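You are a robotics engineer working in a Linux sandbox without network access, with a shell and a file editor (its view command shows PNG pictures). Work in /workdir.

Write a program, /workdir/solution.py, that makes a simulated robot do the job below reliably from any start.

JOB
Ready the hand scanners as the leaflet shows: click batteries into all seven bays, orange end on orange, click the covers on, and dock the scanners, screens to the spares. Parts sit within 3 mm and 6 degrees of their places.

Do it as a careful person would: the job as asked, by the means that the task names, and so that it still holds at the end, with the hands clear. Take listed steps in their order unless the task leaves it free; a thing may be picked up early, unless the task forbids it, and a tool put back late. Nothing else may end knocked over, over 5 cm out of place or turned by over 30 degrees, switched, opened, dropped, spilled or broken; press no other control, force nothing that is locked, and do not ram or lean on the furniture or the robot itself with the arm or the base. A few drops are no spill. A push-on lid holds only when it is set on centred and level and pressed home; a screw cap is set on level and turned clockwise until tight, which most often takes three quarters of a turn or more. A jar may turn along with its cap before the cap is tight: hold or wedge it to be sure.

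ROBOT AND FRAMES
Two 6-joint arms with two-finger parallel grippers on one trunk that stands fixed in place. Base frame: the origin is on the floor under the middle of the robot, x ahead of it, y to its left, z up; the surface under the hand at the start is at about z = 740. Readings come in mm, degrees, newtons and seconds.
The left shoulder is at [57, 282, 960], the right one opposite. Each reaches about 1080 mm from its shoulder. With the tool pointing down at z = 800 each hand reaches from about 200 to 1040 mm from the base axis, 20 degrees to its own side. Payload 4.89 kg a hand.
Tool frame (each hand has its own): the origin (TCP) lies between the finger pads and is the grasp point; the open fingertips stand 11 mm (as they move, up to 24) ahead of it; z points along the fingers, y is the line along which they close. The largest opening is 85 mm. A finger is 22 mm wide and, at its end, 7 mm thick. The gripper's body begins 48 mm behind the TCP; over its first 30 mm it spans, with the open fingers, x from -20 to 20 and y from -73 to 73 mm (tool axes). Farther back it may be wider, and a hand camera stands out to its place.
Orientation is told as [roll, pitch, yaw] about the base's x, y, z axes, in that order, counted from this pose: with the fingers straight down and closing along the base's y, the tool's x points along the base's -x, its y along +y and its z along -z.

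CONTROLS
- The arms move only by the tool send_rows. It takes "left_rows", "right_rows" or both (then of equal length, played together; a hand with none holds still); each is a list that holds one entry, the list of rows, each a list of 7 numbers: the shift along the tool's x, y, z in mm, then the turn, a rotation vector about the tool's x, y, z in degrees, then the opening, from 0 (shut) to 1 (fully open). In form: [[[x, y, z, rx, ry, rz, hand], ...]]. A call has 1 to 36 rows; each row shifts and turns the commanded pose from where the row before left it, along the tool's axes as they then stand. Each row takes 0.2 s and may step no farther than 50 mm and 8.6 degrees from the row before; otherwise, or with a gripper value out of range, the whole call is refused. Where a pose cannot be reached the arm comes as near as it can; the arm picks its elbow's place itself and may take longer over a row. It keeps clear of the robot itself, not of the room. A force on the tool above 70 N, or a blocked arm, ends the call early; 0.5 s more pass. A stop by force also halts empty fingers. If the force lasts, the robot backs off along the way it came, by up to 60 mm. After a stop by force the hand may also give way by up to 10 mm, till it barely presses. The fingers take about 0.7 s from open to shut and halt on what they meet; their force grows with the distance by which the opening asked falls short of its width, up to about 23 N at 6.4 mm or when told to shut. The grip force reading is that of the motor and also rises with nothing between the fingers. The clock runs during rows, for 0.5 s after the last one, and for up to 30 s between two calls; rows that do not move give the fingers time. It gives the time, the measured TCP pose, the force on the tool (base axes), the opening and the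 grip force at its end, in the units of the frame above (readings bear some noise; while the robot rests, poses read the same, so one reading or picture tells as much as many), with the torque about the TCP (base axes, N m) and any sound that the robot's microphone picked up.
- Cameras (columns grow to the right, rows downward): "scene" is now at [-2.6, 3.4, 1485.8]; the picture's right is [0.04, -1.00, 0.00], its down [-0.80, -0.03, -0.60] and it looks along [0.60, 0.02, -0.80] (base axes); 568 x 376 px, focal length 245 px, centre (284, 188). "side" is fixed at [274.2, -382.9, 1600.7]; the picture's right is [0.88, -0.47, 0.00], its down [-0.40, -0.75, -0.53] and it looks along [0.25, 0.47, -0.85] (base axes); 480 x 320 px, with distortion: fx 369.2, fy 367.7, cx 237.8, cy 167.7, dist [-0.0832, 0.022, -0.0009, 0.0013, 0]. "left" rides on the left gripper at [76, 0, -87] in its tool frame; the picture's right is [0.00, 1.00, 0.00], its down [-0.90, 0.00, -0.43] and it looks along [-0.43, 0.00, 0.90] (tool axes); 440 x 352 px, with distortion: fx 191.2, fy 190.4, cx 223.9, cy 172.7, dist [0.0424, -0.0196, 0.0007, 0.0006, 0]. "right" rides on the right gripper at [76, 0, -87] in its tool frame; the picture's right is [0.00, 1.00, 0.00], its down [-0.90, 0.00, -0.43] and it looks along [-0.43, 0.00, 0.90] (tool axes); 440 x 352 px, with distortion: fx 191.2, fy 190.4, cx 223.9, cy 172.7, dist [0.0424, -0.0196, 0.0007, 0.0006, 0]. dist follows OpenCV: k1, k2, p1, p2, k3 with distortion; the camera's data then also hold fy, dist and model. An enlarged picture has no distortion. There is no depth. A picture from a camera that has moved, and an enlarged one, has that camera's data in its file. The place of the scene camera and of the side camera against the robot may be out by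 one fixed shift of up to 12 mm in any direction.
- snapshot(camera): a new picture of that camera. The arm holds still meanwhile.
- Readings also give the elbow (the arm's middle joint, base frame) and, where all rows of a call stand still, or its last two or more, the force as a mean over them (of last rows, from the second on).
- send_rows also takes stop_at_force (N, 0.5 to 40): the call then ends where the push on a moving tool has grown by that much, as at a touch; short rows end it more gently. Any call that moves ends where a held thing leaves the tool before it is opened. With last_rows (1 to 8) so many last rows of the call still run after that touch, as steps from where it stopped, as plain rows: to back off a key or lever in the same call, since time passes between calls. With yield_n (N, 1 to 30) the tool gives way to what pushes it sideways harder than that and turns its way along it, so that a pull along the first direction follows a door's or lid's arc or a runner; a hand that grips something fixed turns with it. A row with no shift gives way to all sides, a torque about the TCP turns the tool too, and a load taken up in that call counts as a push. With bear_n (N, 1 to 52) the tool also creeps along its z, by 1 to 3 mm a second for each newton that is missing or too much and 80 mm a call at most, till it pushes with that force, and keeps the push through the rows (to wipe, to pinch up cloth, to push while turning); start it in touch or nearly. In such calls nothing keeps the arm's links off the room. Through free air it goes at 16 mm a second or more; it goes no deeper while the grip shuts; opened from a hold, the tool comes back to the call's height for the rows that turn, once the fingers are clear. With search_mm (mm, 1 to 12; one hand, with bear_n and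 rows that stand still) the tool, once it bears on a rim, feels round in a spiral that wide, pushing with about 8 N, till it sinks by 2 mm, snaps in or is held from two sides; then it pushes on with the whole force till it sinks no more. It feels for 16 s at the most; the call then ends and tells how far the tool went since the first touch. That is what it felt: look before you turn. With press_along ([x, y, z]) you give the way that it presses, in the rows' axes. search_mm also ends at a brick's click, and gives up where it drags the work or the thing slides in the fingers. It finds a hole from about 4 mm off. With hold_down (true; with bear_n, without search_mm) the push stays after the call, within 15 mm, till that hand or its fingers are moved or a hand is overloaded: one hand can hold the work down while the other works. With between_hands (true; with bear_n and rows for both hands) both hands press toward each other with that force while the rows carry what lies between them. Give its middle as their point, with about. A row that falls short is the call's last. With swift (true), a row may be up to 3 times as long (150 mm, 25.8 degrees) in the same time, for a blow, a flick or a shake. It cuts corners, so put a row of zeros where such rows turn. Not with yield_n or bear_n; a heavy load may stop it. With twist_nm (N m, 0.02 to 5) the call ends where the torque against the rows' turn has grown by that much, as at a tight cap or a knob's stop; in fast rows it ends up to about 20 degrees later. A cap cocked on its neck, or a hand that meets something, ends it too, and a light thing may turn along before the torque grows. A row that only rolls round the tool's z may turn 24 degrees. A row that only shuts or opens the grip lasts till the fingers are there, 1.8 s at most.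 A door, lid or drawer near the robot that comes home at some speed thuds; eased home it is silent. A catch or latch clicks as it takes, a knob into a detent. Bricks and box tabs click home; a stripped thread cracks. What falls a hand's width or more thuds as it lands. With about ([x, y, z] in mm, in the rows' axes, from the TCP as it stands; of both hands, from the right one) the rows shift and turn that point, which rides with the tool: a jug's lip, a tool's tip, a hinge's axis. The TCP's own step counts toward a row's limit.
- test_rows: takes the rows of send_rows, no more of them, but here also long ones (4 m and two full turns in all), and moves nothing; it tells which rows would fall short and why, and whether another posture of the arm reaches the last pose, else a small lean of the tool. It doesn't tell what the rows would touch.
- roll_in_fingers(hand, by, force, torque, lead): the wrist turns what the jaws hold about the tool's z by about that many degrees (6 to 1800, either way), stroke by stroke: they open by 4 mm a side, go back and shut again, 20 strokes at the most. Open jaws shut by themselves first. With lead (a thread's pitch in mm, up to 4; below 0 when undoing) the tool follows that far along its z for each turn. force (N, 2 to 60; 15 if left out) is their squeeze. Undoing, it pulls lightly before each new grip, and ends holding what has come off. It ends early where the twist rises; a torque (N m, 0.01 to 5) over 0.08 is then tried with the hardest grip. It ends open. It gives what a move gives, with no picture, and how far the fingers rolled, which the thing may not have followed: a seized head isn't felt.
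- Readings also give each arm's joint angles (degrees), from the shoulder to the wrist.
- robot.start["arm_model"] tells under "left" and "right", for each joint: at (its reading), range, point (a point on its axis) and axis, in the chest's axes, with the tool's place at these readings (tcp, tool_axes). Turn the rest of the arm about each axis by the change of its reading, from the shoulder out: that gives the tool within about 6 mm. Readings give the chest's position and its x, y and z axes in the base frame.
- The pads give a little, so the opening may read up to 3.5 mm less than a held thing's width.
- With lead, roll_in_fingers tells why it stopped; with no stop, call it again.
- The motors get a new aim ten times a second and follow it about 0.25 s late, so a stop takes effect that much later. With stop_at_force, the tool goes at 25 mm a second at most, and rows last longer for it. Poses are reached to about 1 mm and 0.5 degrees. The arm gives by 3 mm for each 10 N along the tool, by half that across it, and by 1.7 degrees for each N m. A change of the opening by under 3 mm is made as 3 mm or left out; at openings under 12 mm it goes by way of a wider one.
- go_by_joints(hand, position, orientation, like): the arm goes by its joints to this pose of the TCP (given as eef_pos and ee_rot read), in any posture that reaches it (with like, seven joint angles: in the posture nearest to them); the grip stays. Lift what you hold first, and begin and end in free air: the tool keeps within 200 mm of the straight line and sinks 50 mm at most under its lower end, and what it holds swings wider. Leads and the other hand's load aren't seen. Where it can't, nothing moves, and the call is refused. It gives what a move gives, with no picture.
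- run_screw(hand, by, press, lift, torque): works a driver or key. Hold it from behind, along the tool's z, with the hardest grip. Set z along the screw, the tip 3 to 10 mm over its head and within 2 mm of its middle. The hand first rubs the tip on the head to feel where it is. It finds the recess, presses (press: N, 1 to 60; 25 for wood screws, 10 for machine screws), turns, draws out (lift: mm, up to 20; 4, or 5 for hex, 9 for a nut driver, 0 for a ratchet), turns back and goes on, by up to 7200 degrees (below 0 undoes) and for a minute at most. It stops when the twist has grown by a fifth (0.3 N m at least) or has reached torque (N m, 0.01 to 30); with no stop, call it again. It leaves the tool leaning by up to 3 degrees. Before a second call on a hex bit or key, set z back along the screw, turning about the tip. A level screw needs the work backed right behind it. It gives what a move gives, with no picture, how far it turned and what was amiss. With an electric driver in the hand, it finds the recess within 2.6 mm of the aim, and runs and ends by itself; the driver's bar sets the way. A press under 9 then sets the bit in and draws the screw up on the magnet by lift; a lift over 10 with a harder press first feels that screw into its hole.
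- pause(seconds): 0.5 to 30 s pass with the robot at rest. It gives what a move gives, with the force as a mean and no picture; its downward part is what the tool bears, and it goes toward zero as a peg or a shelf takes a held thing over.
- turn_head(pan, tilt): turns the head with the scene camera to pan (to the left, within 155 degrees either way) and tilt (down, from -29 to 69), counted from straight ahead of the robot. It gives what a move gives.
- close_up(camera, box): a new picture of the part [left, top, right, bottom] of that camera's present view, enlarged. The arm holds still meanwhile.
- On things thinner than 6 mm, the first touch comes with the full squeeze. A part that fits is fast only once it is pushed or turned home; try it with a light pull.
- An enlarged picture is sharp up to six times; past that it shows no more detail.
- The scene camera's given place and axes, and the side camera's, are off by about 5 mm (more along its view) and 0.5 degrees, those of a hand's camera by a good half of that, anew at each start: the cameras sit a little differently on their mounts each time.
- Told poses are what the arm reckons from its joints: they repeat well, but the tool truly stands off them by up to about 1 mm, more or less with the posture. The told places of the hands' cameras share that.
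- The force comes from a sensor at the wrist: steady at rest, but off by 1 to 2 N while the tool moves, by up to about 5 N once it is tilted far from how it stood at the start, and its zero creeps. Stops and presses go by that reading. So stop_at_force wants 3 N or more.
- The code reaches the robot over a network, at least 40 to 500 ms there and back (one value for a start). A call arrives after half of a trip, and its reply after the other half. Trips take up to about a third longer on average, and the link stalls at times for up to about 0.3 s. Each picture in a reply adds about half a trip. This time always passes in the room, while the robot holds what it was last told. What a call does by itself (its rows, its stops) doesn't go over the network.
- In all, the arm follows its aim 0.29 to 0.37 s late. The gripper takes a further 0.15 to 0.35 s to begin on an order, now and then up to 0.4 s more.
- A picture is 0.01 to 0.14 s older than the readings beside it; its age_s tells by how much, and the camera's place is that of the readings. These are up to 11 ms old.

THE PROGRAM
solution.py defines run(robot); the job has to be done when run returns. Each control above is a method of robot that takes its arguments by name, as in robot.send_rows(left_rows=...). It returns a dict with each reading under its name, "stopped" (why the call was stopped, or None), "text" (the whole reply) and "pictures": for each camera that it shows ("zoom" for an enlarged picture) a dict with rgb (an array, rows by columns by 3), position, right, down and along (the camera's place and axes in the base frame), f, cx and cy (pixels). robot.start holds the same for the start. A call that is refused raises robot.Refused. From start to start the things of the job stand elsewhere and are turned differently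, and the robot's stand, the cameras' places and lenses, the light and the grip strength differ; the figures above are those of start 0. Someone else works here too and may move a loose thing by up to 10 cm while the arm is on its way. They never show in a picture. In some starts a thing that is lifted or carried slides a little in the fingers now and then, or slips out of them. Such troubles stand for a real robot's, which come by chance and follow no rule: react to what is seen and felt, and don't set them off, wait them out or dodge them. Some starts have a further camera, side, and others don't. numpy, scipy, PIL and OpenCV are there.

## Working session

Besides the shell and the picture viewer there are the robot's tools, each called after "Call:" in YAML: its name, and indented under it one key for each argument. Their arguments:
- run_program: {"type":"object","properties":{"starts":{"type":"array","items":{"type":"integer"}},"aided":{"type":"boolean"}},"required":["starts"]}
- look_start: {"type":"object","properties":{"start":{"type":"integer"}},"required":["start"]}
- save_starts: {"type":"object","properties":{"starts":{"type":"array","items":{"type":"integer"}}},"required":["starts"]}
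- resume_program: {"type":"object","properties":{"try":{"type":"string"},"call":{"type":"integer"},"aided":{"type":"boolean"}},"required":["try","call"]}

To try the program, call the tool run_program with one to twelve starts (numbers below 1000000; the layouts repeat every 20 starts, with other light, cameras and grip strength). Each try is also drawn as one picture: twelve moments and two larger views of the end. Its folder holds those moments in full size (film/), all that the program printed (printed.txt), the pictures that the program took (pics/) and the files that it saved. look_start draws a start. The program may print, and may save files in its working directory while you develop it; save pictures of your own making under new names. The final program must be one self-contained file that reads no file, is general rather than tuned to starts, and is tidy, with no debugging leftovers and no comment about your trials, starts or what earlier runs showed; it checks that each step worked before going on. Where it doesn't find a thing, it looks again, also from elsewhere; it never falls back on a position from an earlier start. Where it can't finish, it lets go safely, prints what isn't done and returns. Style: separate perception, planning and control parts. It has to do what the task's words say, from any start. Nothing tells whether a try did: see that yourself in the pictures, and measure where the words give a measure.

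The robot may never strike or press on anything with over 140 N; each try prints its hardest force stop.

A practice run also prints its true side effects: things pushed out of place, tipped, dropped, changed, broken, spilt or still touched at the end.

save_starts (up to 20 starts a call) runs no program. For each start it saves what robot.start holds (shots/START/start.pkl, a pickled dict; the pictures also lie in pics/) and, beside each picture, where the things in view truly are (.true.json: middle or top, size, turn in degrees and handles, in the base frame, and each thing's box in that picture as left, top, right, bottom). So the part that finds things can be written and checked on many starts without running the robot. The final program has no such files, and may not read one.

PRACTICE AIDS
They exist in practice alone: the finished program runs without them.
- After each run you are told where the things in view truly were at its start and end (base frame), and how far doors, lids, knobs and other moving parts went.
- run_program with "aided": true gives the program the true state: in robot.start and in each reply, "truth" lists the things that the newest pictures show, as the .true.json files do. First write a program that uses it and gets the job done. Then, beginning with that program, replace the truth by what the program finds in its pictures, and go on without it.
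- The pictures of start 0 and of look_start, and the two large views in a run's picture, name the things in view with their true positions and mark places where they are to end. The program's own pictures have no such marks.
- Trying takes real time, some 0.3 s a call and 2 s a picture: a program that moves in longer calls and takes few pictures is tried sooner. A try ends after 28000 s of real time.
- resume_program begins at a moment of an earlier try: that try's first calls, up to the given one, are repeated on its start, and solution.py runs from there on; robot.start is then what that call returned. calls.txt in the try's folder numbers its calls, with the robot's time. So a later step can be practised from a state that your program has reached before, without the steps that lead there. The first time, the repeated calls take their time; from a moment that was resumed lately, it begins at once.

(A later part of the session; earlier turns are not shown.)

```bash
cd /workdir && cat src/d_plan.py
```

```text
# ======================================================================================
# Planning: the arms' ways
# ======================================================================================

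FREE_HEIGHT = TABLE + 94.0
CAMERA = np.array([76.0, 0.0, -87.0])
SIGHT_LINE = np.array([-0.43, 0.0, 0.903])
WRIST_BOXES = [((38, -24, -115), (100, 24, -72)), ((-60, -60, -330), (60, 60, -150))]


class Kinematics:
    """One arm's joints: where they put the tool, and whether they can follow a way."""

    def __init__(self, model, chest):
        self.moving = [k for k, (low, high) in enumerate(model["range"]) if high > low]
        self.rest = np.array(model["at"])[self.moving]
        self.limits = np.array(model["range"])[self.moving]
        self.points = carry(chest, model["point"])[self.moving]
        axes = np.array(model["axis"])[self.moving] @ chest[:3, :3].T
        self.axes = axes / np.linalg.norm(axes, axis=1, keepdims=True)
        self.cross = np.array([np.cross(np.eye(3), axis) for axis in self.axes])
        tool = shift(*model["tcp"])
        tool[:3, :3] = Rotation.from_matrix(np.transpose(model["tool_axes"])).as_matrix()
        self.tool = chest @ tool

    def forward(self, joints):
        """The tool's pose, and its shift and turn for a degree of each joint."""
        pose, points, axes = np.eye(4), [], []
        for angle, point, axis, cross in zip(np.radians(joints - self.rest), self.points, self.axes, self.cross):
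            points.append(pose[:3, :3] @ point + pose[:3, 3])
            axes.append(pose[:3, :3] @ axis)
            link = np.eye(4)
            link[:3, :3] += math.sin(angle) * cross + (1 - math.cos(angle)) * cross @ cross
            link[:3, 3] = point - link[:3, :3] @ point
            pose = pose @ link
        pose = pose @ self.tool
        shifts = np.radians(np.cross(axes, pose[:3, 3] - np.array(points)))
        return pose, np.hstack([shifts, axes]).T

    def solve(self, joints, goal):
        """The joints near the given ones that put the tool at the goal, or None."""
        for _ in range(25):
            pose, slopes = self.forward(joints)
            miss = (difference(pose, goal).reshape(2, 3) @ pose[:3, :3].T).ravel()
            if np.abs(miss).max() < 0.3:
                return joints
            step = np.linalg.solve(slopes.T @ slopes + 1e-3 * np.eye(len(joints)), slopes.T @ miss)
            joints = joints + step * min(1.0, 25 / np.abs(step).max())
        return None

    def room(self, joints):
        """How far the joints are from their limits, and the elbow and the wrist from being straight."""
        spare = np.minimum(joints - self.limits[:, 0], self.limits[:, 1] - joints)
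        return float(min(*spare, spare[2] - 10, joints[4] - 4))

    def strain(self, *poses):
        """A cost that grows near the limits of the joints: infinite if a pose is out of reach."""
        joints, least = self.rest, math.inf
        for pose in poses:
            joints = self.solve(joints, pose)
            if joints is None:
                return math.inf
            joints[-1] = wrap(joints[-1])
            least = min(least, self.room(joints))
        return 600 / least if least > 8 else math.inf

    def follows(self, joints, poses):
        for pose in poses:
            joints = self.solve(joints, pose)
            if joints is None or self.room(joints) < 1:
                return False
        return True


def sweeps(start, goal):
    """The ways from start to goal as lists of poses, the wrist's shorter way round first."""
    _, _, z, w = Rotation.from_matrix(start[:3, :3].T @ goal[:3, :3]).as_quat()
    roll = wrap(2 * math.degrees(math.atan2(z, w)))
    swing = difference(start, goal @ turn(z=-roll))
    for angle in (roll, roll - math.copysign(360, roll)):
        count = math.ceil(max(math.hypot(angle, *swing[3:]) / 8.2, np.linalg.norm(swing[:3]) / 38, 1))
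        yield [start @ nudge(swing * k / count) @ turn(z=angle * k / count) for k in range(1, count + 1)]


def lane(scene):
    """How far before the cradle's middle the hands turn and go sideways: short of the leaflet and of docked scanners."""
    return 10 if len(scene.vacant(SCANNER)) == len(DOCKS) else 130


def route(scene, arm, joints, start, goal, lowest):
    """Back to the lane, across with the wrist's turn and out again, nowhere under lowest(pose)."""
    def in_lane(pose):
        beyond = carry(inverse(scene.cradle.pose), pose[:3, 3])[1] + lane(scene)
        return shift(*-max(beyond, 0) * scene.cradle.pose[:3, 1]) @ pose if abs(pose[1, 3]) < 600 else pose

    for sweep in sweeps(in_lane(start), in_lane(goal)):
        poses = [start, *next(sweeps(start, in_lane(start))), *sweep, *next(sweeps(in_lane(goal), goal))]
        heights = maximum_filter1d([lowest(pose) for pose in poses], 3)
        poses = [at_height(pose, max(z, pose[2, 3])) for pose, z in zip(poses, heights)]
        if arm.follows(joints, poses[::3] + [goal]):
            return poses
    raise Trouble("the arm has no way there")


def bulk(kind):
    """The box that holds a part; a scanner is carried with its cover on."""
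    low, high = kind.box
    return low, high + (0, 0, COVER.size[2] * (kind is SCANNER))


def hand_points(opening, part=None, held=None):
    """Points all through a hand and the part in it, in the tool's frame."""
    points = [lattice(*box, 4) for box in gripper_boxes(opening) + WRIST_BOXES]
    return np.vstack(points + ([carry(held, lattice(*bulk(part.kind), 6))] if part else []))


def clear_height(scene, tool, points, but):
    """The height of the tool at which its points pass just over all that lies under them."""
    points = carry(tool, points)
    gaps, tops = scene.obstacles(points, but)
    floors = np.where(gaps < 8, tops, 0).max(0).clip(TABLE + 12)
    return tool[2, 3] + 9 + (floors - points[:, 2]).max()


def crowding(scene, tool, points, but):
    """A cost for a tool whose points come close to other things, or that leans out toward the leaflet."""
    points = carry(tool, points)
    gaps, tops = scene.obstacles(points, but)
    heights = points[:, 2] - tops
    gap = np.maximum(gaps[1:], 4 * heights[1:]).min()
    camera, wrist = carry(tool, [CAMERA, (0, 0, -250)])[:, 0] - scene.cradle.pose[0, 3]
    return 25 * max(0.0, 4 - gap) + 100 * max(0.0, -heights[0].min()) + 2 * max(0.0, camera - 70, wrist - 200)


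def tool_pose(x, y, z, yaw=0.0, pitch=0.0):
    return lying(x, y, z, yaw) @ turn(y=pitch) @ FINGERS_DOWN


def viewpoint(target, distance, yaw, pitch):
    """The tool's pose at which its camera looks at the target point from that distance."""
    tool = tool_pose(0, 0, 0, yaw, pitch)
    return shift(*(target - carry(tool, CAMERA + distance * SIGHT_LINE))) @ tool


def lookouts(scene, arm, place):
    """Three poses high over the table from which the camera sees the place from different sides."""
    for ahead, aside in ((55, 120), (-70, 0), (55, -120)):
        farthest = min(place[0], scene.cradle.pose[0, 3] + 5) + ahead
        poses = [tool_pose(farthest - back, place[1] + aside, TABLE + 205) for back in range(0, 180, 30)]
        yield next((pose for pose in poses if arm.strain(pose) < math.inf), poses[-1])


def over_part(grasp):
    """Where the camera sees the whole part before the fingers go down to it."""
    return grasp @ shift(-18, 0, -64)


def over_seat(kind, tool):
    """Where the camera sees both the seat and the part in the fingers."""
    return shift(z=DOCK_DEPTH + 20) @ tool if kind is SCANNER else shift(z=26) @ tool @ shift(x=-46)


# ======================================================================================
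# Planning: grips and transfers
# ======================================================================================

FINGER_GAP = 3.0
WIDE_GAP = 9.0
TIP_HEIGHTS = {BATTERY: 5.5, COVER: 4.0, SCANNER: 4.0}
FACES = [turn(), turn(x=180), turn(x=90), turn(x=-90), turn(y=90), turn(y=-90)]

Hold = namedtuple("Hold", "side grip")
# twin: the turn in the seat of a part that fits either way round; holds: one, or two with the
# part's pose at the meeting of the hands.
Transfer = namedtuple("Transfer", "cost part seat twin holds meeting")


class Grip:
    """The tool's pose in a part's frame, the width between the fingers, and a cost for a poor grip."""

    def __init__(self, tool, width, cost=0.0):
        self.tool, self.width, self.cost = tool, width, cost


def face_grips(kind, face):
    """The grips from above on a part that is turned by face: across or along, at its middle or to a side."""
    low, high = bulk(kind)
    width, length, height = np.abs(face[:3, :3]) @ (high - low)
    frame = shift(*(low + high) / 2) @ inverse(face) @ shift(z=max(TIP_HEIGHTS[kind], height - 30) - height / 2)
    for span, other, yaws in ((width, length, (90, -90)), (length, width, (0, 180))):
        for yaw, aside in product(yaws, (0, -6, 6) if other > 50 else (0,)):
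            if span + 2 * WIDE_GAP < 85:
                tool = frame @ turn(z=yaw) @ shift(aside, 0, fingertip_lead(span)) @ FINGERS_DOWN
                yield Grip(tool, round(span, 1), 2 * abs(aside) + 50 * (span > other))


# A scanner is docked by its black end, with the camera on the side of the screen. The tool leans
# so that it reaches the docks and sees the whole scanner.
DOCKING_GRIP = Grip(shift(0, 63, 11) @ turn(x=90) @ turn(z=-90) @ turn(y=-20), 56.0)
SEATING_GRIPS = {BATTERY: list(face_grips(BATTERY, FACES[0])), COVER: list(face_grips(COVER, FACES[0])),
                 SCANNER: [DOCKING_GRIP]}
GRIPS = {kind: grips + [grip for face in FACES[kind is not SCANNER:] for grip in face_grips(kind, face)]
         for kind, grips in SEATING_GRIPS.items()}


def takings(scene, arms, part):
    """The cost of each hold by which the part can be taken from where it lies."""
    costs = {}
    for grip in GRIPS[part.kind]:
        grasp = part.pose @ grip.tool
        if grasp[2, 2] < -0.6:
            cost = crowding(scene, grasp, hand_points(grip.width + 2 * FINGER_GAP), part)
            cost += grip.cost + 200 * (1 + grasp[2, 2]) + 100 * part.failed_grips.count(grip)
            costs.update({Hold(side, grip): cost + arms[side].strain(grasp, over_part(grasp)) for side in SIDES})
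    return {hold: cost for hold, cost in costs.items() if cost < math.inf}


def puttings(arms, seat):
    """Each hold by which a part can be put into the seat, as (cost, hold, twin)."""
    twins = (turn(), turn(z=180)) if seat.kind is COVER else (turn(),)
    ways = [(arms[side].strain(tool, over_seat(seat.kind, tool)), Hold(side, grip), twin)
            for side, grip, twin in product(SIDES, SEATING_GRIPS[seat.kind], twins)
            for tool in [seat.pose @ twin @ grip.tool]]
    return [way for way in ways if way[0] < math.inf]


@lru_cache(maxsize=None)
def clash(first, second):
    """Whether two hands with these grips on one part would touch each other."""
    points = np.vstack([hand_points(second.width + 2 * gap) for gap in (0, WIDE_GAP)])
    points = carry(inverse(first.tool) @ second.tool, points)
    boxes = gripper_boxes(first.width) + gripper_boxes(first.width + 2 * WIDE_GAP) + WRIST_BOXES
    return any(np.all((points + 4 > low) & (points - 4 < high), 1).any() for low, high in boxes)


def meeting(scene, arms, part, holds):
    """The cost and the part's pose for the easiest, lowest meeting of the hands before the cradle."""
    left, right = (hold.grip for hold in sorted(holds, key=lambda hold: hold.side))
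    if clash(left, right):
        return math.inf, None
    across = right.tool[:3, 2] - left.tool[:3, 2]
    downward = right.tool[:3, 2] + left.tool[:3, 2] - 0.01 * (right.tool[:3, 0] + left.tool[:3, 0])
    facing = np.eye(4)
    facing[1, :3] = across / np.linalg.norm(across)
    facing[0, :3] = np.cross(downward, across) / np.linalg.norm(np.cross(downward, across))
    facing[2, :3] = np.cross(facing[0, :3], facing[1, :3])
    points = np.vstack([lattice(*bulk(part.kind), 6)] + [carry(grip.tool @ shift(z=-back), hand_points(grip.width))
                                                         for grip in (left, right) for back in (0, 60)])
    options = []
    for (aside, before), (yaw, tip), roll in product(((100, 185), (-20, 185), (40, lane(scene) + 50)),
                                                     ((0, 0), (25, 10), (-25, -10)), (0, 35, -35)):
        pose = shift(*carry(scene.cradle.pose, (aside, -before, 0))) @ turn(z=yaw) @ turn(x=tip) @ turn(y=roll)
        pose = pose @ facing @ shift(*-part.kind.middle)
        pose = at_height(pose, clear_height(scene, pose, points, part) + 8)
        strain = sum(arms[side].strain(pose @ grip.tool, pose @ grip.tool @ shift(z=-90)) for side, grip in holds)
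        options.append((strain + carry(pose, part.kind.middle)[2] - TABLE, pose))
    return min(options, key=lambda option: option[0])


def transfers(scene, arms, part, seats):
    """For each seat, the easiest way to bring the part there; it changes hands only where it has to."""
    taking = takings(scene, arms, part)
    meet = lru_cache(maxsize=None)(lambda *holds: meeting(scene, arms, part, holds))
    for seat, putting in seats.items():
        best = min((Transfer(taking[hold] + cost, part, seat, twin, [hold], None)
                    for cost, hold, twin in putting if hold in taking),
                   key=lambda way: way.cost, default=Transfer(math.inf, part, seat, None, [], None))
        pairs = [(taking[first] + cost + 200, (first, second), twin) for first in taking
                 for cost, second, twin in putting if first.side != second.side]
        for cost, holds, twin in sorted(pairs, key=lambda pair: pair[0]):
            if cost + 100 < best.cost and cost + meet(*holds)[0] < best.cost:
                best = Transfer(cost + meet(*holds)[0], part, seat, twin, holds, meet(*holds)[1])
        yield best._replace(cost=best.cost + apart(part.pose, seat.pose) / 20)


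def next_transfer(scene, arms, kind, side):
    """What to bring where next, such that all seats get a part in reach.

    First comes a part that lies askew or, of the scanners, one beside the docks; then one that
    lies free, and one for the hand of that side.
    """
    def urgency(way):
        beside = kind is SCANNER and carry(inverse(scene.cradle.pose), way.part.middle)[1] > -100
        return way.part.lies_flat, not beside, way.cost > 150, way.holds[0].side != side, way.cost

    seats = {seat: puttings(arms, seat) for seat in scene.vacant(kind)}
    table = [list(transfers(scene, arms, part, seats)) for part in scene.lying(kind)]
    pairs = zip(*linear_sum_assignment([[min(way.cost, 1e6) for way in row] for row in table]))
    ways = [table[part][seat] for part, seat in pairs if table[part][seat].holds]
    if not ways:
        raise Trouble(f"no {kind.name} can be brought to its place")
    return min(ways, key=urgency)


def resting_place(scene, arm, tool, opening, part, held):
    """The tool's pose at which it sets the part down on a free spot of the table."""
    face = min(FACES, key=lambda face: (face @ inverse(held))[2, 2])
    rest = shift(z=TABLE - carry(face, lattice(*bulk(part.kind)))[:, 2].min()) @ face @ inverse(held)
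    points = hand_points(opening, part, held)
    goals = [lying(*spot, 0, yaw) @ rest for spot in scene.spots for yaw in range(0, 360, 45)]
    return min(goals, key=lambda goal: 3 * crowding(scene, shift(z=1) @ goal, points, part) + arm.strain(goal)
               + np.linalg.norm(difference(tool, goal)) / 10)
```

```bash
cd /workdir && cat src/e_control.py src/z_dbg.py src/x_drop.py
```

```text
# ======================================================================================
# Control: the hands
# ======================================================================================

FULL_OPENING = 85.0
PARKED = {"left": tool_pose(400, 640, 1020), "right": tool_pose(400, -640, 1020)}


class Link:
    """The robot, with its latest readings and the clicks that were heard."""

    def __init__(self, robot):
        self.robot = robot
        self.readings = dict(robot.start)
        self.clicks = 0

    def call(self, control, **arguments):
        try:
            reply = getattr(self.robot, control)(**arguments)
        except self.robot.Refused as refusal:
            raise Trouble(f"{control} was refused: {refusal}") from refusal
        self.readings.update(reply)
        self.clicks += any(word in str(reply.get("heard", "")) for word in ("snap", "click"))
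        #DBG{
        CALLS[0] += 1
        extra = [l for l in reply['text'].split('\n') if l and not l.startswith(('left_', 'right_', 'time_s', 'chest', 'head ', 'truth'))]
        side = 'left' if 'left_rows' in arguments else 'right'
        if control == 'send_rows':
            r = reply
            log('%3d t%.0f' % (CALLS[0], r['time_s']), side[0], len(arguments[side + '_rows'][0]), {k: v for k, v in arguments.items() if 'rows' not in k and k != 'press_along'} or '', r[side + '_eef_pos'], r[side + '_ee_rot'], 'F', r[side + '_force'], 'w', r[side + '_grip_width'], r[side + '_gripper_force'], [e[:150] for e in extra if 'as much as was asked' not in e and 'joints allow' not in e] or '')
        #DBG}
        return reply

    def close_up(self, camera, box):
        return self.call("close_up", camera=camera, box=[int(v) for v in box])["pictures"]["zoom"]


class Hand:
    """One arm with its gripper and camera. Moves start from the measured pose."""

    def __init__(self, link, side, scene):
        self.link, self.side, self.scene = link, side, scene
        start = link.robot.start
        chest = shift(*start["chest position"])
        chest[:3, :3] = Rotation.from_matrix(np.transpose(start["chest axes"])).as_matrix()
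        self.arm = Kinematics(start["arm_model"][side], chest)
        self.mount = inverse(self.pose) @ told_pose(start["pictures"][side])
        self.whole_picture = start["pictures"][side]
        self.opening = FULL_OPENING
        self.part = self.grip = self.held = None

    def reading(self, name):
        return self.link.readings[f"{self.side}_{name}"]

    @property
    def pose(self):
        pose = shift(*self.reading("eef_pos"))
        pose[:3, :3] = Rotation.from_euler("xyz", self.reading("ee_rot"), degrees=True).as_matrix()
        return pose @ FINGERS_DOWN

    @property
    def width(self):
        return self.reading("grip_width")

    def check_hold(self):
        """Note where the held part is, and whether it is still there."""
        if self.part:
            self.part.pose = self.pose @ self.held
            if self.width < self.grip.width - 5:
                name, self.part = self.part.kind.name, None
                raise Trouble(f"the {name} slipped out of the {self.side} hand")

    def send(self, poses, step=45.0, still=2, **options):
        """Go straight from pose to pose and stand still. Returns why it stopped early, if it did."""
        rows, at = [], self.pose
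        for goal in poses:
            way = difference(at, goal)
            count = math.ceil(max(np.linalg.norm(way[:3]) / step, np.linalg.norm(way[3:]) / 8.4) - 1e-3)
            rows += [[*turn(*-way[3:] * k / count)[:3, :3] @ way[:3] / count, *way[3:] / count] for k in range(count)]
            at = goal
        rows = [[*map(float, row), self.opening / FULL_OPENING] for row in rows + [[0] * 6] * still]
        for first in range(0, len(rows), 36):
            stopped = self.link.call("send_rows", **{f"{self.side}_rows": [rows[first:first + 36]]}, **options)["stopped"]
            self.check_hold()
            if stopped:
                return stopped
        return None

    def move(self, *poses, step=45.0):
        """Go through free air and check the arrival."""
        stopped = self.send(poses, step)
        miss = difference(self.pose, poses[-1])
        if stopped or np.linalg.norm(miss[:3]) > 14 or np.linalg.norm(miss[3:]) > 4:
            raise Trouble(f"the {self.side} hand did not get through: {stopped or 'out of reach'}")

    def travel(self, goal):
        """Go to the goal over the things on the table. A part is kept low, and stops short of a lower goal."""
        points = hand_points(max(self.width, self.opening), self.part, self.held)

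        def lowest(pose):
            return max(clear_height(self.scene, pose, points, self.part), 0 if self.part else FREE_HEIGHT)

        joints = np.array(self.reading("joint angles"))[self.arm.moving]
        end = at_height(goal, max(goal[2, 3], lowest(goal))) if self.part else goal
        self.move(*route(self.scene, self.arm, joints, self.pose, goal, lowest), end)

    def park(self):
        if apart(self.pose, PARKED[self.side]) > 30:
            self.travel(PARKED[self.side])

    def settle(self, goal, tolerance):
        """Nudge the tool till it stands at the goal: its joints stick a little."""
        for gain in (1.0, 0.6, 0.6, 0.6, 0.6):
            miss = difference(self.pose, goal)
            if max(np.abs((goal - self.pose)[:2, 3]).max(), abs(miss[5]), np.abs(miss[3:5]).max() / 2) < tolerance:
                return
            self.move(self.pose @ nudge(gain * miss))

    def feel(self, goal, step=4.0):
        """Go to the goal slowly and stop at a touch. Returns whether there was one."""
        return bool(self.send([goal], step, still=1, stop_at_force=5))

    def press(self, force):
        """Push straight down with the force."""
        down = (self.pose[:3, :3].T @ (0, 0, -1)).tolist()
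        self.send([], still=12, bear_n=force, press_along=down)

    def take(self, part, grip):
        """Bring the open fingers round the part and shut them on it."""
        grasp = part.pose @ grip.tool
        before = grasp @ shift(z=-44)
        self.move(before)
        self.settle(before, 0.8)
        if self.feel(grasp, 5) and difference(self.pose, grasp)[2] > 2.5:
            part.failed_grips.append(grip)
            raise Trouble(f"something is in the way of the fingers at the {part.kind.name}")
        self.opening = 0.0
        self.send([], still=1)
        for _ in range(2):
            if self.width > grip.width + 2:
                self.send([], still=3)
        if not grip.width - 4 < self.width <= grip.width + 2:
            raise Trouble(f"the {self.side} hand missed the {part.kind.name}")
        self.part, self.grip, self.held = part, grip, inverse(grip.tool)

    def let_go(self, gap=FINGER_GAP + 1, back=45.0):
        """Open the fingers by the gap on either side and draw them back."""
        self.part, self.opening = None, float(min(max(self.opening, self.width + 2 * gap), FULL_OPENING))
        self.send([], still=1)
        if self.send([self.pose @ shift(z=-back)], 15):
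            raise Trouble(f"the {self.side} hand is caught")

    def look(self, point, zoom):
        """An enlarged view of what lies round the point."""
        camera = self.pose @ self.mount
        size = np.array(self.whole_picture["rgb"].shape[1::-1])
        half = size / (2 * zoom)
        middle = np.clip(View(self.whole_picture, camera).project(point), half, size - half)
        picture = self.link.close_up(self.side, [*np.round(middle - half), *np.round(middle + half)])
        keep(self.side, picture, tool=self.pose, mount=self.mount, w=self.width, held=self.held if self.part else None)  #DBG
        self.check_hold()
        return View(picture, camera, [(self.pose, *box) for box in gripper_boxes(self.width)])


# ======================================================================================
# Control: the job
# ======================================================================================

ATTEMPTS = 8
ZOOMS = {BATTERY: 2.0, COVER: 2.0, SCANNER: 1.5}
LINE_UP_HEIGHTS = {BATTERY: 7.0, COVER: 13.0, SCANNER: DOCK_DEPTH + 6}
PUSH_HEIGHTS = {BATTERY: 6.0, COVER: 7.0, SCANNER: DOCK_DEPTH - 6}
PUSHES = {BATTERY: (21, 27), COVER: (21, 27), SCANNER: (12, 20)}


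class Job:
    def __init__(self, robot):
        self.link, self.scene = Link(robot), Scene()
        self.hands = {side: Hand(self.link, side, self.scene) for side in SIDES}
        self.arms = {side: hand.arm for side, hand in self.hands.items()}
        self.side = "right"
        self.pan = 0
        self.overview_error = np.eye(4)

    def work(self):
        self.attempt(self.take_stock)
        for side in SIDES:
            self.attempt(lambda: self.calibrate(side))
        self.assemble()

    def assemble(self):
        for kind in (BATTERY, COVER, SCANNER):
            while self.scene.vacant(kind):
                self.attempt(lambda: self.bring(kind))
        self.attempt(self.clear_hands)

    def attempt(self, step):
        """Do the step; after trouble clear the hands, look at the table anew and try again."""
        for tried in range(ATTEMPTS):
            try:
                if tried and self.scene.first_view:
                    self.clear_hands()
                    self.scene.review(self.overview())
                return step()
            except Trouble as trouble:
                print(f"Trouble: {trouble}.")
                log('TROUBLE', trouble)  #DBG
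        raise Trouble("too many troubles")

    # ---- getting about

    def use(self, side):
        """The hand of that side, with the other one out of its way."""
        self.side = side
        self.hands["left" if side == "right" else "right"].park()
        return self.hands[side]

    def clear_hands(self):
        """Lay down what is held, draw the hands back and park them."""
        for hand in sorted(self.hands.values(), key=lambda hand: hand.part is not None):
            if hand.part:
                self.lay_down(hand)
            if apart(hand.pose, PARKED[hand.side]) > 30:
                hand.let_go()
                hand.park()

    def lay_down(self, hand):
        opening = hand.width + 2 * FINGER_GAP
        goal = resting_place(self.scene, hand.arm, hand.pose, opening, hand.part, hand.held)
        hand.travel(goal)
        hand.feel(shift(z=-5) @ goal)

    # ---- looking

    def overview(self):
        """The whole table as the head's camera sees it, pieced together from enlarged pictures."""
        self.link.call("turn_head", pan=self.pan, tilt=51)
        height, width = self.link.robot.start["pictures"]["scene"]["rgb"].shape[:2]
        across, down = width // 4, height // 4
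        tiles = [[self.link.close_up("scene", (left, top, left + across, top + down))
                  for left in range(across // 2, 3 * across, across)] for top in (down, 2 * down)]
        picture = dict(tiles[0][0], rgb=np.vstack([np.hstack([tile["rgb"] for tile in row]) for row in tiles]))
        keep('survey', picture, error=self.overview_error)  #DBG
        return View(picture, self.overview_error @ told_pose(picture))

    def take_stock(self):
        for hand in self.hands.values():
            hand.park()
        try:
            self.scene.begin(self.overview())
        except Trouble:
            self.pan = -25 if self.pan > 0 else self.pan + 25
            raise
        log('SURVEY', fmt(self.scene.cradle.pose), *['\n   ' + p.kind.name + fmt(p.pose) for p in self.scene.loose])  #DBG

    def calibrate(self, side):
        """Find how the hand's camera sits on its mount, from views of the cradle's empty bays."""
        if self.scene.cradle.strayed:
            self.search(self.scene.cradle)
        hand, cradle = self.use(side), self.scene.cradle.pose
        target, views = carry(cradle, (0, -38, 16)), []
        for distance, yaw, pitch in ((180, 75, 10), (235, 0, 0), (180, 0, 20), (180, -75, 10)):
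            goal = viewpoint(target, distance, yaw, pitch)
            if hand.arm.strain(goal) < math.inf:
                hand.travel(goal)
                views.append(hand.look(target, 1.4))
        self.scene.cradle.strayed = True
        error, cradle = calibrate(views, cradle)
        self.scene.cradle.strayed = False
        hand.mount = hand.mount @ error
        self.overview_error = self.scene.correct(cradle) @ self.overview_error

    def search(self, part):
        """Look for a stray at each place where it may be; where it half shows, look once more right there."""
        for place in self.scene.hints(part):
            seeming = self.scene.recognise(part, self.look_round(place, part.kind))
            if part.strayed and seeming is not None and np.linalg.norm(seeming - place) > 30:
                self.scene.recognise(part, self.look_round(seeming, part.kind))
            if not part.strayed:
                return
        raise Trouble(f"a {part.kind.name} is not to be found")

    def look_round(self, place, kind):
        """Views of the place from three sides, wide enough for a part of the kind."""
        log('SEARCH', kind.name, np.round(place))  #DBG
        hand, views = self.use("left" if place[1] > 0 else "right"), []
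        hand.opening = FULL_OPENING
        for goal in lookouts(self.scene, hand.arm, place):
            hand.travel(goal)
            views.append(hand.look(place, 600 / (160 + kind.size.max())))
        keep('search', {}, kind=kind.name, things=[(t.kind.name, t.pose) for t in self.scene.things()], truth=self.link.readings.get('truth'))  #DBG
        return views

    # ---- handling

    def bring(self, kind):
        """Bring one part of the kind to its place."""
        for part in self.scene.strays():
            self.search(part)
        way = next_transfer(self.scene, self.arms, kind, self.side)
        log('PICK', kind.name, fmt(way.part.pose), round(way.cost), [(h.side, fmt(h.grip.tool)) for h in way.holds])  #DBG
        hand = self.pick(way.part, way.holds[0])
        if way.meeting is not None:
            hand = self.hand_over(hand, way.holds[1], way.meeting)
        self.place(hand, way.seat, way.twin)

    def pick(self, part, hold):
        """Look at the part from close by, take it and lift it."""
        hand, grip = self.use(hold.side), hold.grip
        hand.opening = grip.width + 2 * FINGER_GAP
        hand.travel(over_part(part.pose @ grip.tool))
        part.strayed = True
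        if not part.searched:
            part.pose = sight(hand.look(part.middle, ZOOMS[part.kind]), part)
        hand.take(part, grip)
        hand.move(shift(z=20) @ hand.pose, step=10)
        return hand

    def hand_over(self, giver, hold, place):
        """Pass the part to the other hand, which takes it by another face."""
        taker, part = self.hands[hold.side], giver.part
        log('OFFER', fmt(place))  #DBG
        giver.travel(place @ inverse(giver.held))
        taker.opening = hold.grip.width + 2 * WIDE_GAP
        taker.travel(part.pose @ hold.grip.tool @ shift(z=-90))
        held = sight_held(giver.look(part.middle, ZOOMS[part.kind]), part.kind, giver.pose, giver.held)
        giver.held = giver.held if held is None else held
        giver.check_hold()
        taker.take(part, hold.grip)
        giver.let_go(WIDE_GAP, 70)
        self.use(hold.side)
        return taker

    def place(self, hand, seat, twin):
        """Bring the held part over its seat, look at both, push it home and let go."""
        part, kind = hand.part, seat.kind
        log('PLACE', fmt(seat.pose))  #DBG
        for _ in range(3):
            hand.travel(over_seat(kind, seat.pose @ twin @ inverse(hand.held)))
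            view = hand.look((part.middle + carry(seat.pose, kind.middle)) / 2, ZOOMS[kind])
            held = sight_held(view, kind, hand.pose, hand.held)
            if held is None:
                raise Trouble(f"the {kind.name} sits askew in the fingers")
            hand.held = held
            view.blockers.append((hand.pose @ held, kind.box[0] - 1, kind.box[1] + 1))
            self.scene.sight_host(view, seat)
            if self.push_home(hand, seat.pose @ twin):
                hand.let_go()
                if kind is SCANNER and not stands_docked(hand.look(part.middle, ZOOMS[kind]), seat):
                    raise Trouble("the scanner does not stand in its dock")
                seat.filled, part.pose, part.strayed = True, seat.pose, False
                self.scene.loose.remove(part)
                return
            hand.send([shift(z=25) @ hand.pose], 8)
        raise Trouble(f"the {kind.name} does not go home")

    def push_home(self, hand, seat):
        """Line the held part up over its seat, lower it and push.

        Returns whether it went home: a battery or a cover clicks, a scanner reaches the dock's floor.
        """
        def height():
            return hand.part.pose[2, 3] - seat[2, 3]

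        kind, clicks = hand.part.kind, self.link.clicks
        above = shift(z=LINE_UP_HEIGHTS[kind]) @ seat @ inverse(hand.held)
        hand.move(at_height(above, hand.pose[2, 3]), above, step=20)
        hand.settle(above, 0.35)
        log('   lined', np.round(difference(seat, hand.pose @ hand.held), 2).tolist())  #DBG
        hand.feel(shift(z=-LINE_UP_HEIGHTS[kind] - 3) @ hand.pose, 3)
        log('   touch', np.round(difference(seat, hand.pose @ hand.held), 2).tolist())  #DBG
        for force in PUSHES[kind] if height() < PUSH_HEIGHTS[kind] else ():
            hand.press(force)
            log('   pressed', np.round(difference(seat, hand.pose @ hand.held), 2).tolist())  #DBG
            if height() < 3.5 if kind is SCANNER else self.link.clicks > clicks:
                return True
        return False

    def give_up(self):
        """Let go safely and tell what is left to do."""
        for _ in range(3):
            try:
                self.clear_hands()
                break
            except Trouble as trouble:
                print(f"Trouble: {trouble}.")
        done = [sum(seat.filled for seat in self.scene.seats if seat.kind is kind) for kind in (BATTERY, COVER, SCANNER)]
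        print("Not done: {} batteries to click in, {} covers to click on, {} scanners to dock.".format(*np.subtract((7, 3, 3), done)))


def run(robot):
    job = Job(robot)
    try:
        job.work()
    except Trouble:
        job.give_up()


# ---- practice only: checkpoints
import os
_NAMES = {id(v): k for k, v in list(globals().items()) if isinstance(v, (type, Kind)) and k[0] != '_' and k not in ('Rotation', 'product')}
class _P(pickle.Pickler):
    def persistent_id(self, o):
        if o is self.robot: return 'robot'
        if isinstance(o, (type, Kind)): return _NAMES.get(id(o))
class _U(pickle.Unpickler):
    def persistent_load(self, k): return self.robot if k == 'robot' else globals()[k]
class _Robot:
    def __init__(self, robot, start): self._r, self.start = robot, start
    def __getattr__(self, k): return getattr(self._r, k)
View.__getstate__ = lambda s: dict(s.__dict__, image=cv2.imencode('.png', s.image.astype(np.uint8))[1])
View.__setstate__ = lambda s, d: s.__dict__.update(d, image=cv2.imdecode(d['image'], 1).astype(np.float32))
_attempt = Job.attempt
def attempt(self, step, **kw):
    sc = self.scene
    if sc.first_view and len(sc.loose) in (13, 6, 3) and os.path.exists('/workdir/CHECK'):
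        p = _P(open('%03d.ckpt' % CALLS[0], 'wb')); p.robot = self.link.robot
        p.dump((self, dict(self.link.robot.start)))
    return _attempt(self, step, **kw)
Job.attempt = attempt
_run = run
def restore(robot, path):
    u = _U(open(path, 'rb')); u.robot = robot
    job, start = u.load(); job.link.robot = _Robot(robot, start); job.link.readings.update(robot.start)
    CALLS[0] = int(os.path.basename(path)[:3])
    return job
def run(robot):
    if robot.start['time_s'] < 1: return _run(robot)
    job = restore(robot, open('/workdir/RESUME').read().strip())
    try:
        if 'practice' in globals(): practice(job)
        else: job.assemble()
    except Trouble as t: print('Not done', t)

# ---- practice only: let go of parts on purpose, to try the recovery
DROPS = dict(battery=[2, 0.1], cover=[3, 0.3], scanner=[3, 0.22])
_rng = [None]
_call = Link.call
_init = Job.__init__
def __init__(self, robot):
    _init(self, robot); self.link.job = self
    _rng[0] = np.random.default_rng(int(abs(robot.start['left_eef_pos'][0] * 1e3 + robot.start['pictures']['scene']['rgb'].sum()) % 1e6))
Job.__init__ = __init__
def call(self, control, **a):
    if control == 'send_rows' and len(a) == 1:
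        side = list(a)[0][:-5]; hand = self.job.hands[side]; rows = a[side + '_rows'][0]
        if hand.part and len(rows) > 4 and not all(h.part for h in self.job.hands.values()):
            d = DROPS[hand.part.kind.name]
            if d[0] and _rng[0].random() < d[1] * min(2, len(rows) / 8):
                d[0] -= 1; k = int(_rng[0].integers(0, len(rows) - 3)); op = min(1.0, (hand.width + 9) / 85)
                log('DROP', hand.part.kind.name, k, len(rows))
                _call(self, control, **{side + '_rows': [rows[:k] + [r[:6] + [op] for r in rows[k:k + 4]] + [[0] * 6 + [op]] * 2]})
                up = (hand.pose[:3, :3].T @ (0, 0, 30)).tolist() + [0, 0, 0, op]
                _call(self, control, **{side + '_rows': [[up]]})
                hand.opening = hand.width; name, hand.part.pose = hand.part.kind.name, shift(z=-30) @ hand.pose @ hand.held; hand.part = None
                raise Trouble('drop')
    return _call(self, control, **a)
Link.call = call
_rec = Scene.recognise
def recognise(self, part, views):
    r = _rec(self, part, views)
    for t in JOB[0].link.readings.get('truth') or []:
        if part.kind.name in t['name'].split()[-1] and r is not None:
            m = np.array(t.get('middle') or t.get('centre') or t.get('center'))
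            if np.linalg.norm(m - r) < 40: log('   truth', np.round(m - r, 1), {k: v for k, v in t.items() if k not in ('name', 'size', 'box', 'boxes', 'handles')})
    return r
Scene.recognise = recognise
JOB = [None]
_work = Job.work
def work(self): JOB[0] = self; return _work(self)
Job.work = work
```

```bash
cd /workdir && ls runs/017_start33 | head -50; grep -n -A60 'DROP battery' runs/017_start33/log.txt | grep -v ' like ' | cut -c1-220 | head -90
```

```text
009_survey.pkl
011_left.pkl
013_left.pkl
015_left.pkl
017_left.pkl
020_right.pkl
022_right.pkl
024_right.pkl
026_right.pkl
028_right.pkl
034_right.pkl
041_right.pkl
047_right.pkl
057_right.pkl
073_survey.pkl
075_left.pkl
077_left.pkl
079_left.pkl
079_search.pkl
081_left.pkl
083_left.pkl
085_left.pkl
085_search.pkl
087_left.pkl
089_left.pkl
091_left.pkl
091_search.pkl
094_right.pkl
104_survey.pkl
106_left.pkl
108_left.pkl
110_left.pkl
110_search.pkl
112_left.pkl
114_left.pkl
116_left.pkl
116_search.pkl
118_left.pkl
120_left.pkl
122_left.pkl
122_search.pkl
125_right.pkl
135_survey.pkl
137_left.pkl
139_left.pkl
141_left.pkl
141_search.pkl
143_left.pkl
145_left.pkl
147_left.pkl
117:DROP battery 11 23
118- 62 t125 r 17  [504.4, 77.6, 804.6] [0.1, 0.4, 46.7] F [-0.2, -0.4, -0.1] w 45.2 0.0 
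119- 63 t126 r 1  [504.6, 76.5, 834.8] [0.1, 0.3, 46.7] F [0.0, -0.4, -0.1] w 45.2 0.0 
120-TROUBLE drop
121- 64 t127 r 1  [504.4, 76.5, 835.0] [0.1, 0.3, 46.7] F [0.2, -0.1, 0.3] w 53.1 0.1 
122- 65 t129 r 5  [504.3, 77.0, 879.5] [0.1, 0.3, 46.7] F [0.2, -0.5, -0.3] w 53.1 0.0 
123- 66 t134 r 22  [397.9, -640.0, 1018.1] [0.1, -0.3, -0.1] F [0.4, -0.1, 0.1] w 53.1 0.0 
137-SEARCH battery [491.  42. 752.]
138- 74 t145 l 16  [545.5, 162.5, 944.4] [-0.1, 0.1, 0.0] F [-0.1, 1.4, -0.4] w 85.1 0.2 
139- 76 t147 l 7  [421.2, 41.9, 944.3] [0.1, 0.0, 0.0] F [0.5, 0.5, -0.8] w 85.1 0.0 
140- 78 t149 l 7  [546.0, -77.9, 945.0] [0.1, 0.0, 0.0] F [-0.3, 0.8, -1.3] w 85.1 0.0 
141-      bred [489.1 40.6 750.7 | -1.7 -1.9 -15.6] 231 0.75
142-      bred [488.7 40.5 751.0 | -2.2 0.3 -15.8] 233 0.75
143-      bred [488.8 40.7 750.7 | -1.8 1.0 -15.7] 231 0.75
144-   recognised battery [488.7 40.5 751.0 | -2.2 0.3 -15.8] [488.8  40.7 757.5] 0.75 False
145-   truth [-0.8 -0.7  0.5] {'centre': [488.0, 40.0, 758.0], 'yaw': -16.0, 'tilt': 0, 'foot_top_z': [752.0, 765.0]}
146-SEARCH cover [519.  25. 752.]
147- 80 t155 l 8  [574.1, 144.8, 944.9] [0.1, 0.0, 0.0] F [0.5, 0.3, -0.9] w 85.1 0.1 
148- 82 t157 l 7  [448.7, 24.4, 944.8] [-0.1, -0.2, 0.0] F [0.8, 0.7, -1.0] w 85.1 0.0 
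149- 84 t160 l 7  [574.1, -95.9, 945.2] [0.1, 0.0, 0.0] F [0.3, 0.2, -0.6] w 85.1 0.0 
150-      bred [522.6 28.7 763.5 | -179.9 70.2 -14.1] 63 0.22
151-      bred [523.2 30.8 763.6 | 179.2 69.2 -15.1] 63 0.21
152-      bred [516.4 36.8 751.2 | 180.0 0.2 -16.6] -26 -0.05
153-   recognised cover [511.6 31.4 759.4 | 0.1 70.2 -14.1] [517.1  30.  761.5] 0.22 False
154-   truth [-13.1   7.  -15.5] {'centre': [504.0, 37.0, 746.0], 'yaw': -126.0, 'tilt': 0, 'foot_top_z': [740.0, 752.0]}
155-SEARCH cover [471.  50. 752.]
156- 86 t166 l 10  [526.0, 170.0, 944.4] [0.1, 0.0, 0.0] F [0.8, -0.3, -0.2] w 85.1 0.1 
157- 88 t168 l 7  [401.4, 49.8, 945.3] [-0.2, 0.2, 0.1] F [0.4, -0.1, -0.5] w 85.1 0.1 
158- 90 t171 l 7  [525.2, -70.4, 945.2] [0.1, 0.0, 0.0] F [0.1, 0.7, -0.8] w 85.1 0.0 
159-      bred [486.3 177.8 748.1 | 15.2 0.0 171.2] -41 -0.09
160-      bred [483.4 178.2 747.9 | 14.3 -3.9 172.5] -42 -0.09
161-      bred [478.7 177.8 750.7 | 12.5 -15.3 177.7] -45 -0.1
162-   recognised cover [486.3 177.8 748.1 | 15.2 0.0 171.2] [486.5 179.4 753.9] -0.09 False
163-SEARCH cover [ 274. -366.  752.]
164- 92 t179 l 22  [400.9, 640.5, 1018.1] [-0.3, -0.1, 0.0] F [0.3, -0.6, -0.2] w 85.1 0.1 
165- 93 t183 r 13  [328.3, -245.6, 945.4] [0.0, 0.0, -0.1] F [-0.1, -0.9, 0.1] w 85.1 0.1 
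166-TROUBLE the arm has no way there
167- 95 t184 r 1  [328.4, -245.6, 945.3] [0.0, 0.3, -0.1] F [0.0, -1.1, 0.3] w 85.1 0.1 
168- 96 t186 r 5  [328.8, -245.5, 990.3] [0.0, 0.3, -0.1] F [-0.1, -0.6, -0.1] w 85.1 0.0 
169- 97 t189 r 13  [400.5, -641.5, 1019.8] [0.0, -0.3, -0.1] F [-0.3, -0.1, 0.3] w 85.1 0.1 
```

```bash
cd /workdir && grep -n -B75 'does not go home' runs/017_start32/log.txt | grep -v ' like ' | cut -c1-200
```

```text
278-PLACE [474.2 216.4 762.1 | -0.0 0.0 -81.7]
279-DROP cover 5 9
280-168 t315 l 11  [520.1, 222.7, 814.1] [0.0, 0.1, 8.5] F [1.0, 0.5, 0.3] w 53.6 0.1 
281-169 t316 l 1  [519.7, 223.0, 843.9] [-0.1, 0.1, 8.4] F [1.1, -0.3, -0.9] w 53.6 0.1 
282-TROUBLE drop
283-170 t317 l 1  [519.6, 222.9, 844.1] [-0.1, 0.1, 8.4] F [0.9, -0.4, -1.4] w 61.5 0.0 
284-171 t318 l 5  [519.9, 222.8, 889.1] [-0.1, 0.1, 8.4] F [0.3, 0.3, -0.5] w 61.5 0.2 
285-172 t322 l 14  [399.5, 639.9, 1020.2] [-0.1, 0.0, 0.2] F [1.0, -1.0, -0.1] w 61.5 0.0 
293-SEARCH cover [529. 225. 752.]
294-180 t330 l 12  [583.4, 344.8, 943.9] [0.2, -0.1, -0.3] F [0.9, 0.4, 0.3] w 85.3 0.0 
295-182 t332 l 7  [459.3, 225.4, 945.6] [-0.1, 0.2, 0.3] F [1.0, -0.4, 0.1] w 85.3 0.0 
296-184 t334 l 7  [584.5, 104.3, 944.8] [0.1, -0.1, -0.2] F [1.1, -0.1, 0.2] w 85.3 0.0 
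297-      bred [544.5 231.3 757.1 | -5.0 6.3 -80.5] 359 0.73
298-      bred [544.8 230.9 757.8 | -3.6 5.4 -80.9] 359 0.73
299-      bred [544.6 231.5 757.0 | -4.5 7.2 -80.1] 359 0.73
300-   recognised cover [544.8 230.9 757.8 | -3.6 5.4 -80.9] [545.3 230.4 763.7] 0.73 False
301-   truth [-2.3 -1.4  4.3] {'centre': [543.0, 229.0, 768.0], 'yaw': -82.0, 'tilt': 0, 'foot_top_z': [762.0, 774.0]}
302-PICK cover [544.8 230.9 757.8 | -3.6 5.4 -80.9] 152 [('right', '[0.0 0.0 22.0 | 180.0 0.0 180.0]')]
303-186 t342 l 18  [399.3, 641.1, 1019.2] [-0.2, 0.0, -0.2] F [1.0, -0.7, -0.1] w 85.3 0.2 
304-187 t348 r 26  [554.2, 205.5, 841.5] [-3.7, 5.4, -80.7] F [0.6, -1.2, 1.0] w 69.9 0.0 
305-188 t350 r 3  [550.3, 225.6, 822.7] [-3.7, 5.4, -81.2] F [0.3, -0.7, 0.3] w 69.9 0.0 
306-189 t352 r 10 {'stop_at_force': 5} [546.9, 229.6, 780.0] [-3.8, 5.4, -80.7] F [0.3, -0.8, 0.4] w 69.9 0.0 
307-190 t354 r 1  [546.9, 229.6, 780.4] [-3.8, 5.4, -80.7] F [0.2, -0.8, 0.7] w 64.7 32.0 
308-191 t356 r 4  [546.8, 228.7, 800.4] [-3.8, 5.3, -80.7] F [0.0, -0.6, -0.1] w 64.7 32.3 
309-PLACE [474.8 212.9 762.0 | 0.0 0.0 -84.0]
310-192 t361 r 24  [469.6, 259.3, 809.5] [-0.2, -0.2, 95.8] F [0.2, -0.6, -0.2] w 64.7 31.5 
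311-   held [-1.3 0.2 18.7 | -177.2 5.0 -179.4] sup 0.98 n 41 moved [0.6, -0.9, -3.2, -2.8, -5.0, 0.5]
313-   host 1 [474.7 216.6 758.3 | 0.0 -0.0 -81.5] sup 1.00 n 96 was [474.8 212.9 758.5 | 0.0 0.0 -84.0]
314-194 t363 r 6  [474.4, 216.8, 793.5] [-2.7, 5.1, 99.0] F [0.4, -0.3, 0.0] w 64.7 31.6 
315-195 t364 r 3  [474.3, 216.7, 793.5] [-2.7, 5.1, 99.0] F [0.5, -0.2, -0.1] w 64.7 32.0 
316-   lined [-0.14, -0.31, 12.96, 0.06, 0.04, 0.19]
317-196 t366 r 7 {'stop_at_force': 5} [474.3, 216.9, 782.2] [-2.7, 5.1, 99.0] F [0.7, -0.6, 1.3] w 64.7 31.0 
318-   touch [0.06, -0.34, 1.66, 0.06, 0.04, 0.19]
319-197 t369 r 12 {'bear_n': 21} [474.5, 216.7, 781.7] [-2.2, 4.6, 99.1] F [1.5, -6.0, 21.2] w 64.7 31.7 
320-   pressed [-0.01, -0.34, 1.15, 0.56, -0.45, 0.24]
321-198 t372 r 12 {'bear_n': 27} [474.6, 216.7, 781.6] [-2.1, 4.6, 99.1] F [0.7, -7.2, 27.4] w 64.7 31.9 
322-   pressed [-0.02, -0.41, 1.05, 0.66, -0.45, 0.24]
323-199 t374 r 6  [473.5, 216.7, 793.8] [-3.0, 5.0, 98.7] F [0.6, -0.4, -0.2] w 64.7 31.3 
324-200 t376 r 5  [467.0, 261.5, 802.8] [-2.5, 4.9, 98.7] F [0.8, -0.7, 0.4] w 64.7 32.1 
325-   held [-1.3 0.2 18.7 | -177.0 5.2 -179.5] sup 0.90 n 38 moved [0.0, -0.1, 0.0, -0.2, -0.1, -0.1]
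327-   host 1 [475.3 216.7 758.4 | 0.0 0.0 -81.5] sup 1.00 n 108 was [474.8 216.6 758.5 | 0.0 0.0 -81.5]
328-202 t378 r 6  [474.7, 217.8, 793.7] [-2.9, 5.4, 98.7] F [0.3, -0.1, -0.3] w 64.7 31.6 
329-203 t379 r 3  [474.6, 216.5, 793.7] [-2.9, 4.9, 98.7] F [0.4, -0.3, -0.2] w 64.7 31.4 
330-204 t381 r 3  [474.6, 216.6, 793.7] [-2.9, 4.9, 98.7] F [0.3, -0.2, -0.4] w 64.7 31.5 
331-   lined [-0.24, -0.08, 13.09, 0.06, -0.27, 0.01]
332-205 t382 r 7 {'stop_at_force': 5} [474.7, 216.7, 782.4] [-2.9, 4.9, 98.7] F [0.9, -0.2, 0.9] w 64.7 31.6 
333-   touch [-0.16, -0.19, 1.79, 0.06, -0.27, 0.01]
334-206 t386 r 12 {'bear_n': 21} [474.8, 217.2, 781.9] [-2.2, 4.8, 99.0] F [-0.4, -2.3, 21.9] w 64.7 32.0 
335-   pressed [0.35, -0.13, 1.28, 0.76, -0.37, 0.25]
336-207 t389 r 12 {'bear_n': 27} [474.9, 217.2, 781.9] [-2.1, 4.7, 99.1] F [-1.4, -3.7, 25.8] w 64.7 31.9 
337-   pressed [0.37, -0.2, 1.28, 0.86, -0.47, 0.34]
338-208 t390 r 6  [474.2, 216.4, 793.8] [-3.1, 5.2, 98.9] F [0.7, 0.1, -0.5] w 64.7 31.6 
339-209 t392 r 5  [467.0, 262.7, 803.4] [-3.0, 5.3, 98.4] F [0.4, -0.1, -0.6] w 64.7 31.3 
340-   held [-1.3 0.2 18.7 | -177.0 5.2 -179.5] sup 0.90 n 38 moved [-0.0, 0.0, 0.0, -0.0, -0.0, -0.0]
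342-   host 1 [475.1 216.3 758.5 | 0.0 -0.0 -81.4] sup 1.00 n 108 was [475.3 216.7 758.5 | 0.0 0.0 -81.5]
343-211 t394 r 6  [474.7, 216.5, 793.4] [-3.1, 5.3, 98.9] F [0.4, 0.0, -0.2] w 64.7 31.6 
344-212 t395 r 3  [474.6, 216.5, 793.4] [-3.1, 5.3, 98.9] F [0.4, 0.0, -0.1] w 64.7 32.1 
345-   lined [-0.13, -0.35, 12.64, -0.12, 0.11, 0.13]
346-213 t397 r 7 {'stop_at_force': 5} [474.7, 216.7, 782.4] [-3.0, 5.3, 98.9] F [0.8, 0.0, 0.3] w 64.7 31.9 
347-   touch [0.05, -0.44, 1.64, -0.02, 0.11, 0.12]
348-214 t400 r 12 {'bear_n': 21} [475.0, 216.6, 781.7] [-2.1, 5.0, 99.2] F [-1.4, -5.5, 21.7] w 64.7 31.8 
349-   pressed [0.01, -0.43, 0.93, 0.88, -0.18, 0.34]
350-215 t404 r 12 {'bear_n': 27} [475.0, 216.6, 781.6] [-2.0, 4.9, 99.3] F [-2.0, -6.6, 26.0] w 64.7 31.9 
351-   pressed [0.04, -0.4, 0.83, 0.98, -0.28, 0.43]
352-216 t405 r 6  [474.2, 216.8, 793.7] [-2.9, 5.1, 99.3] F [0.4, 0.0, -0.2] w 64.7 31.5 
353:TROUBLE the cover does not go home
```

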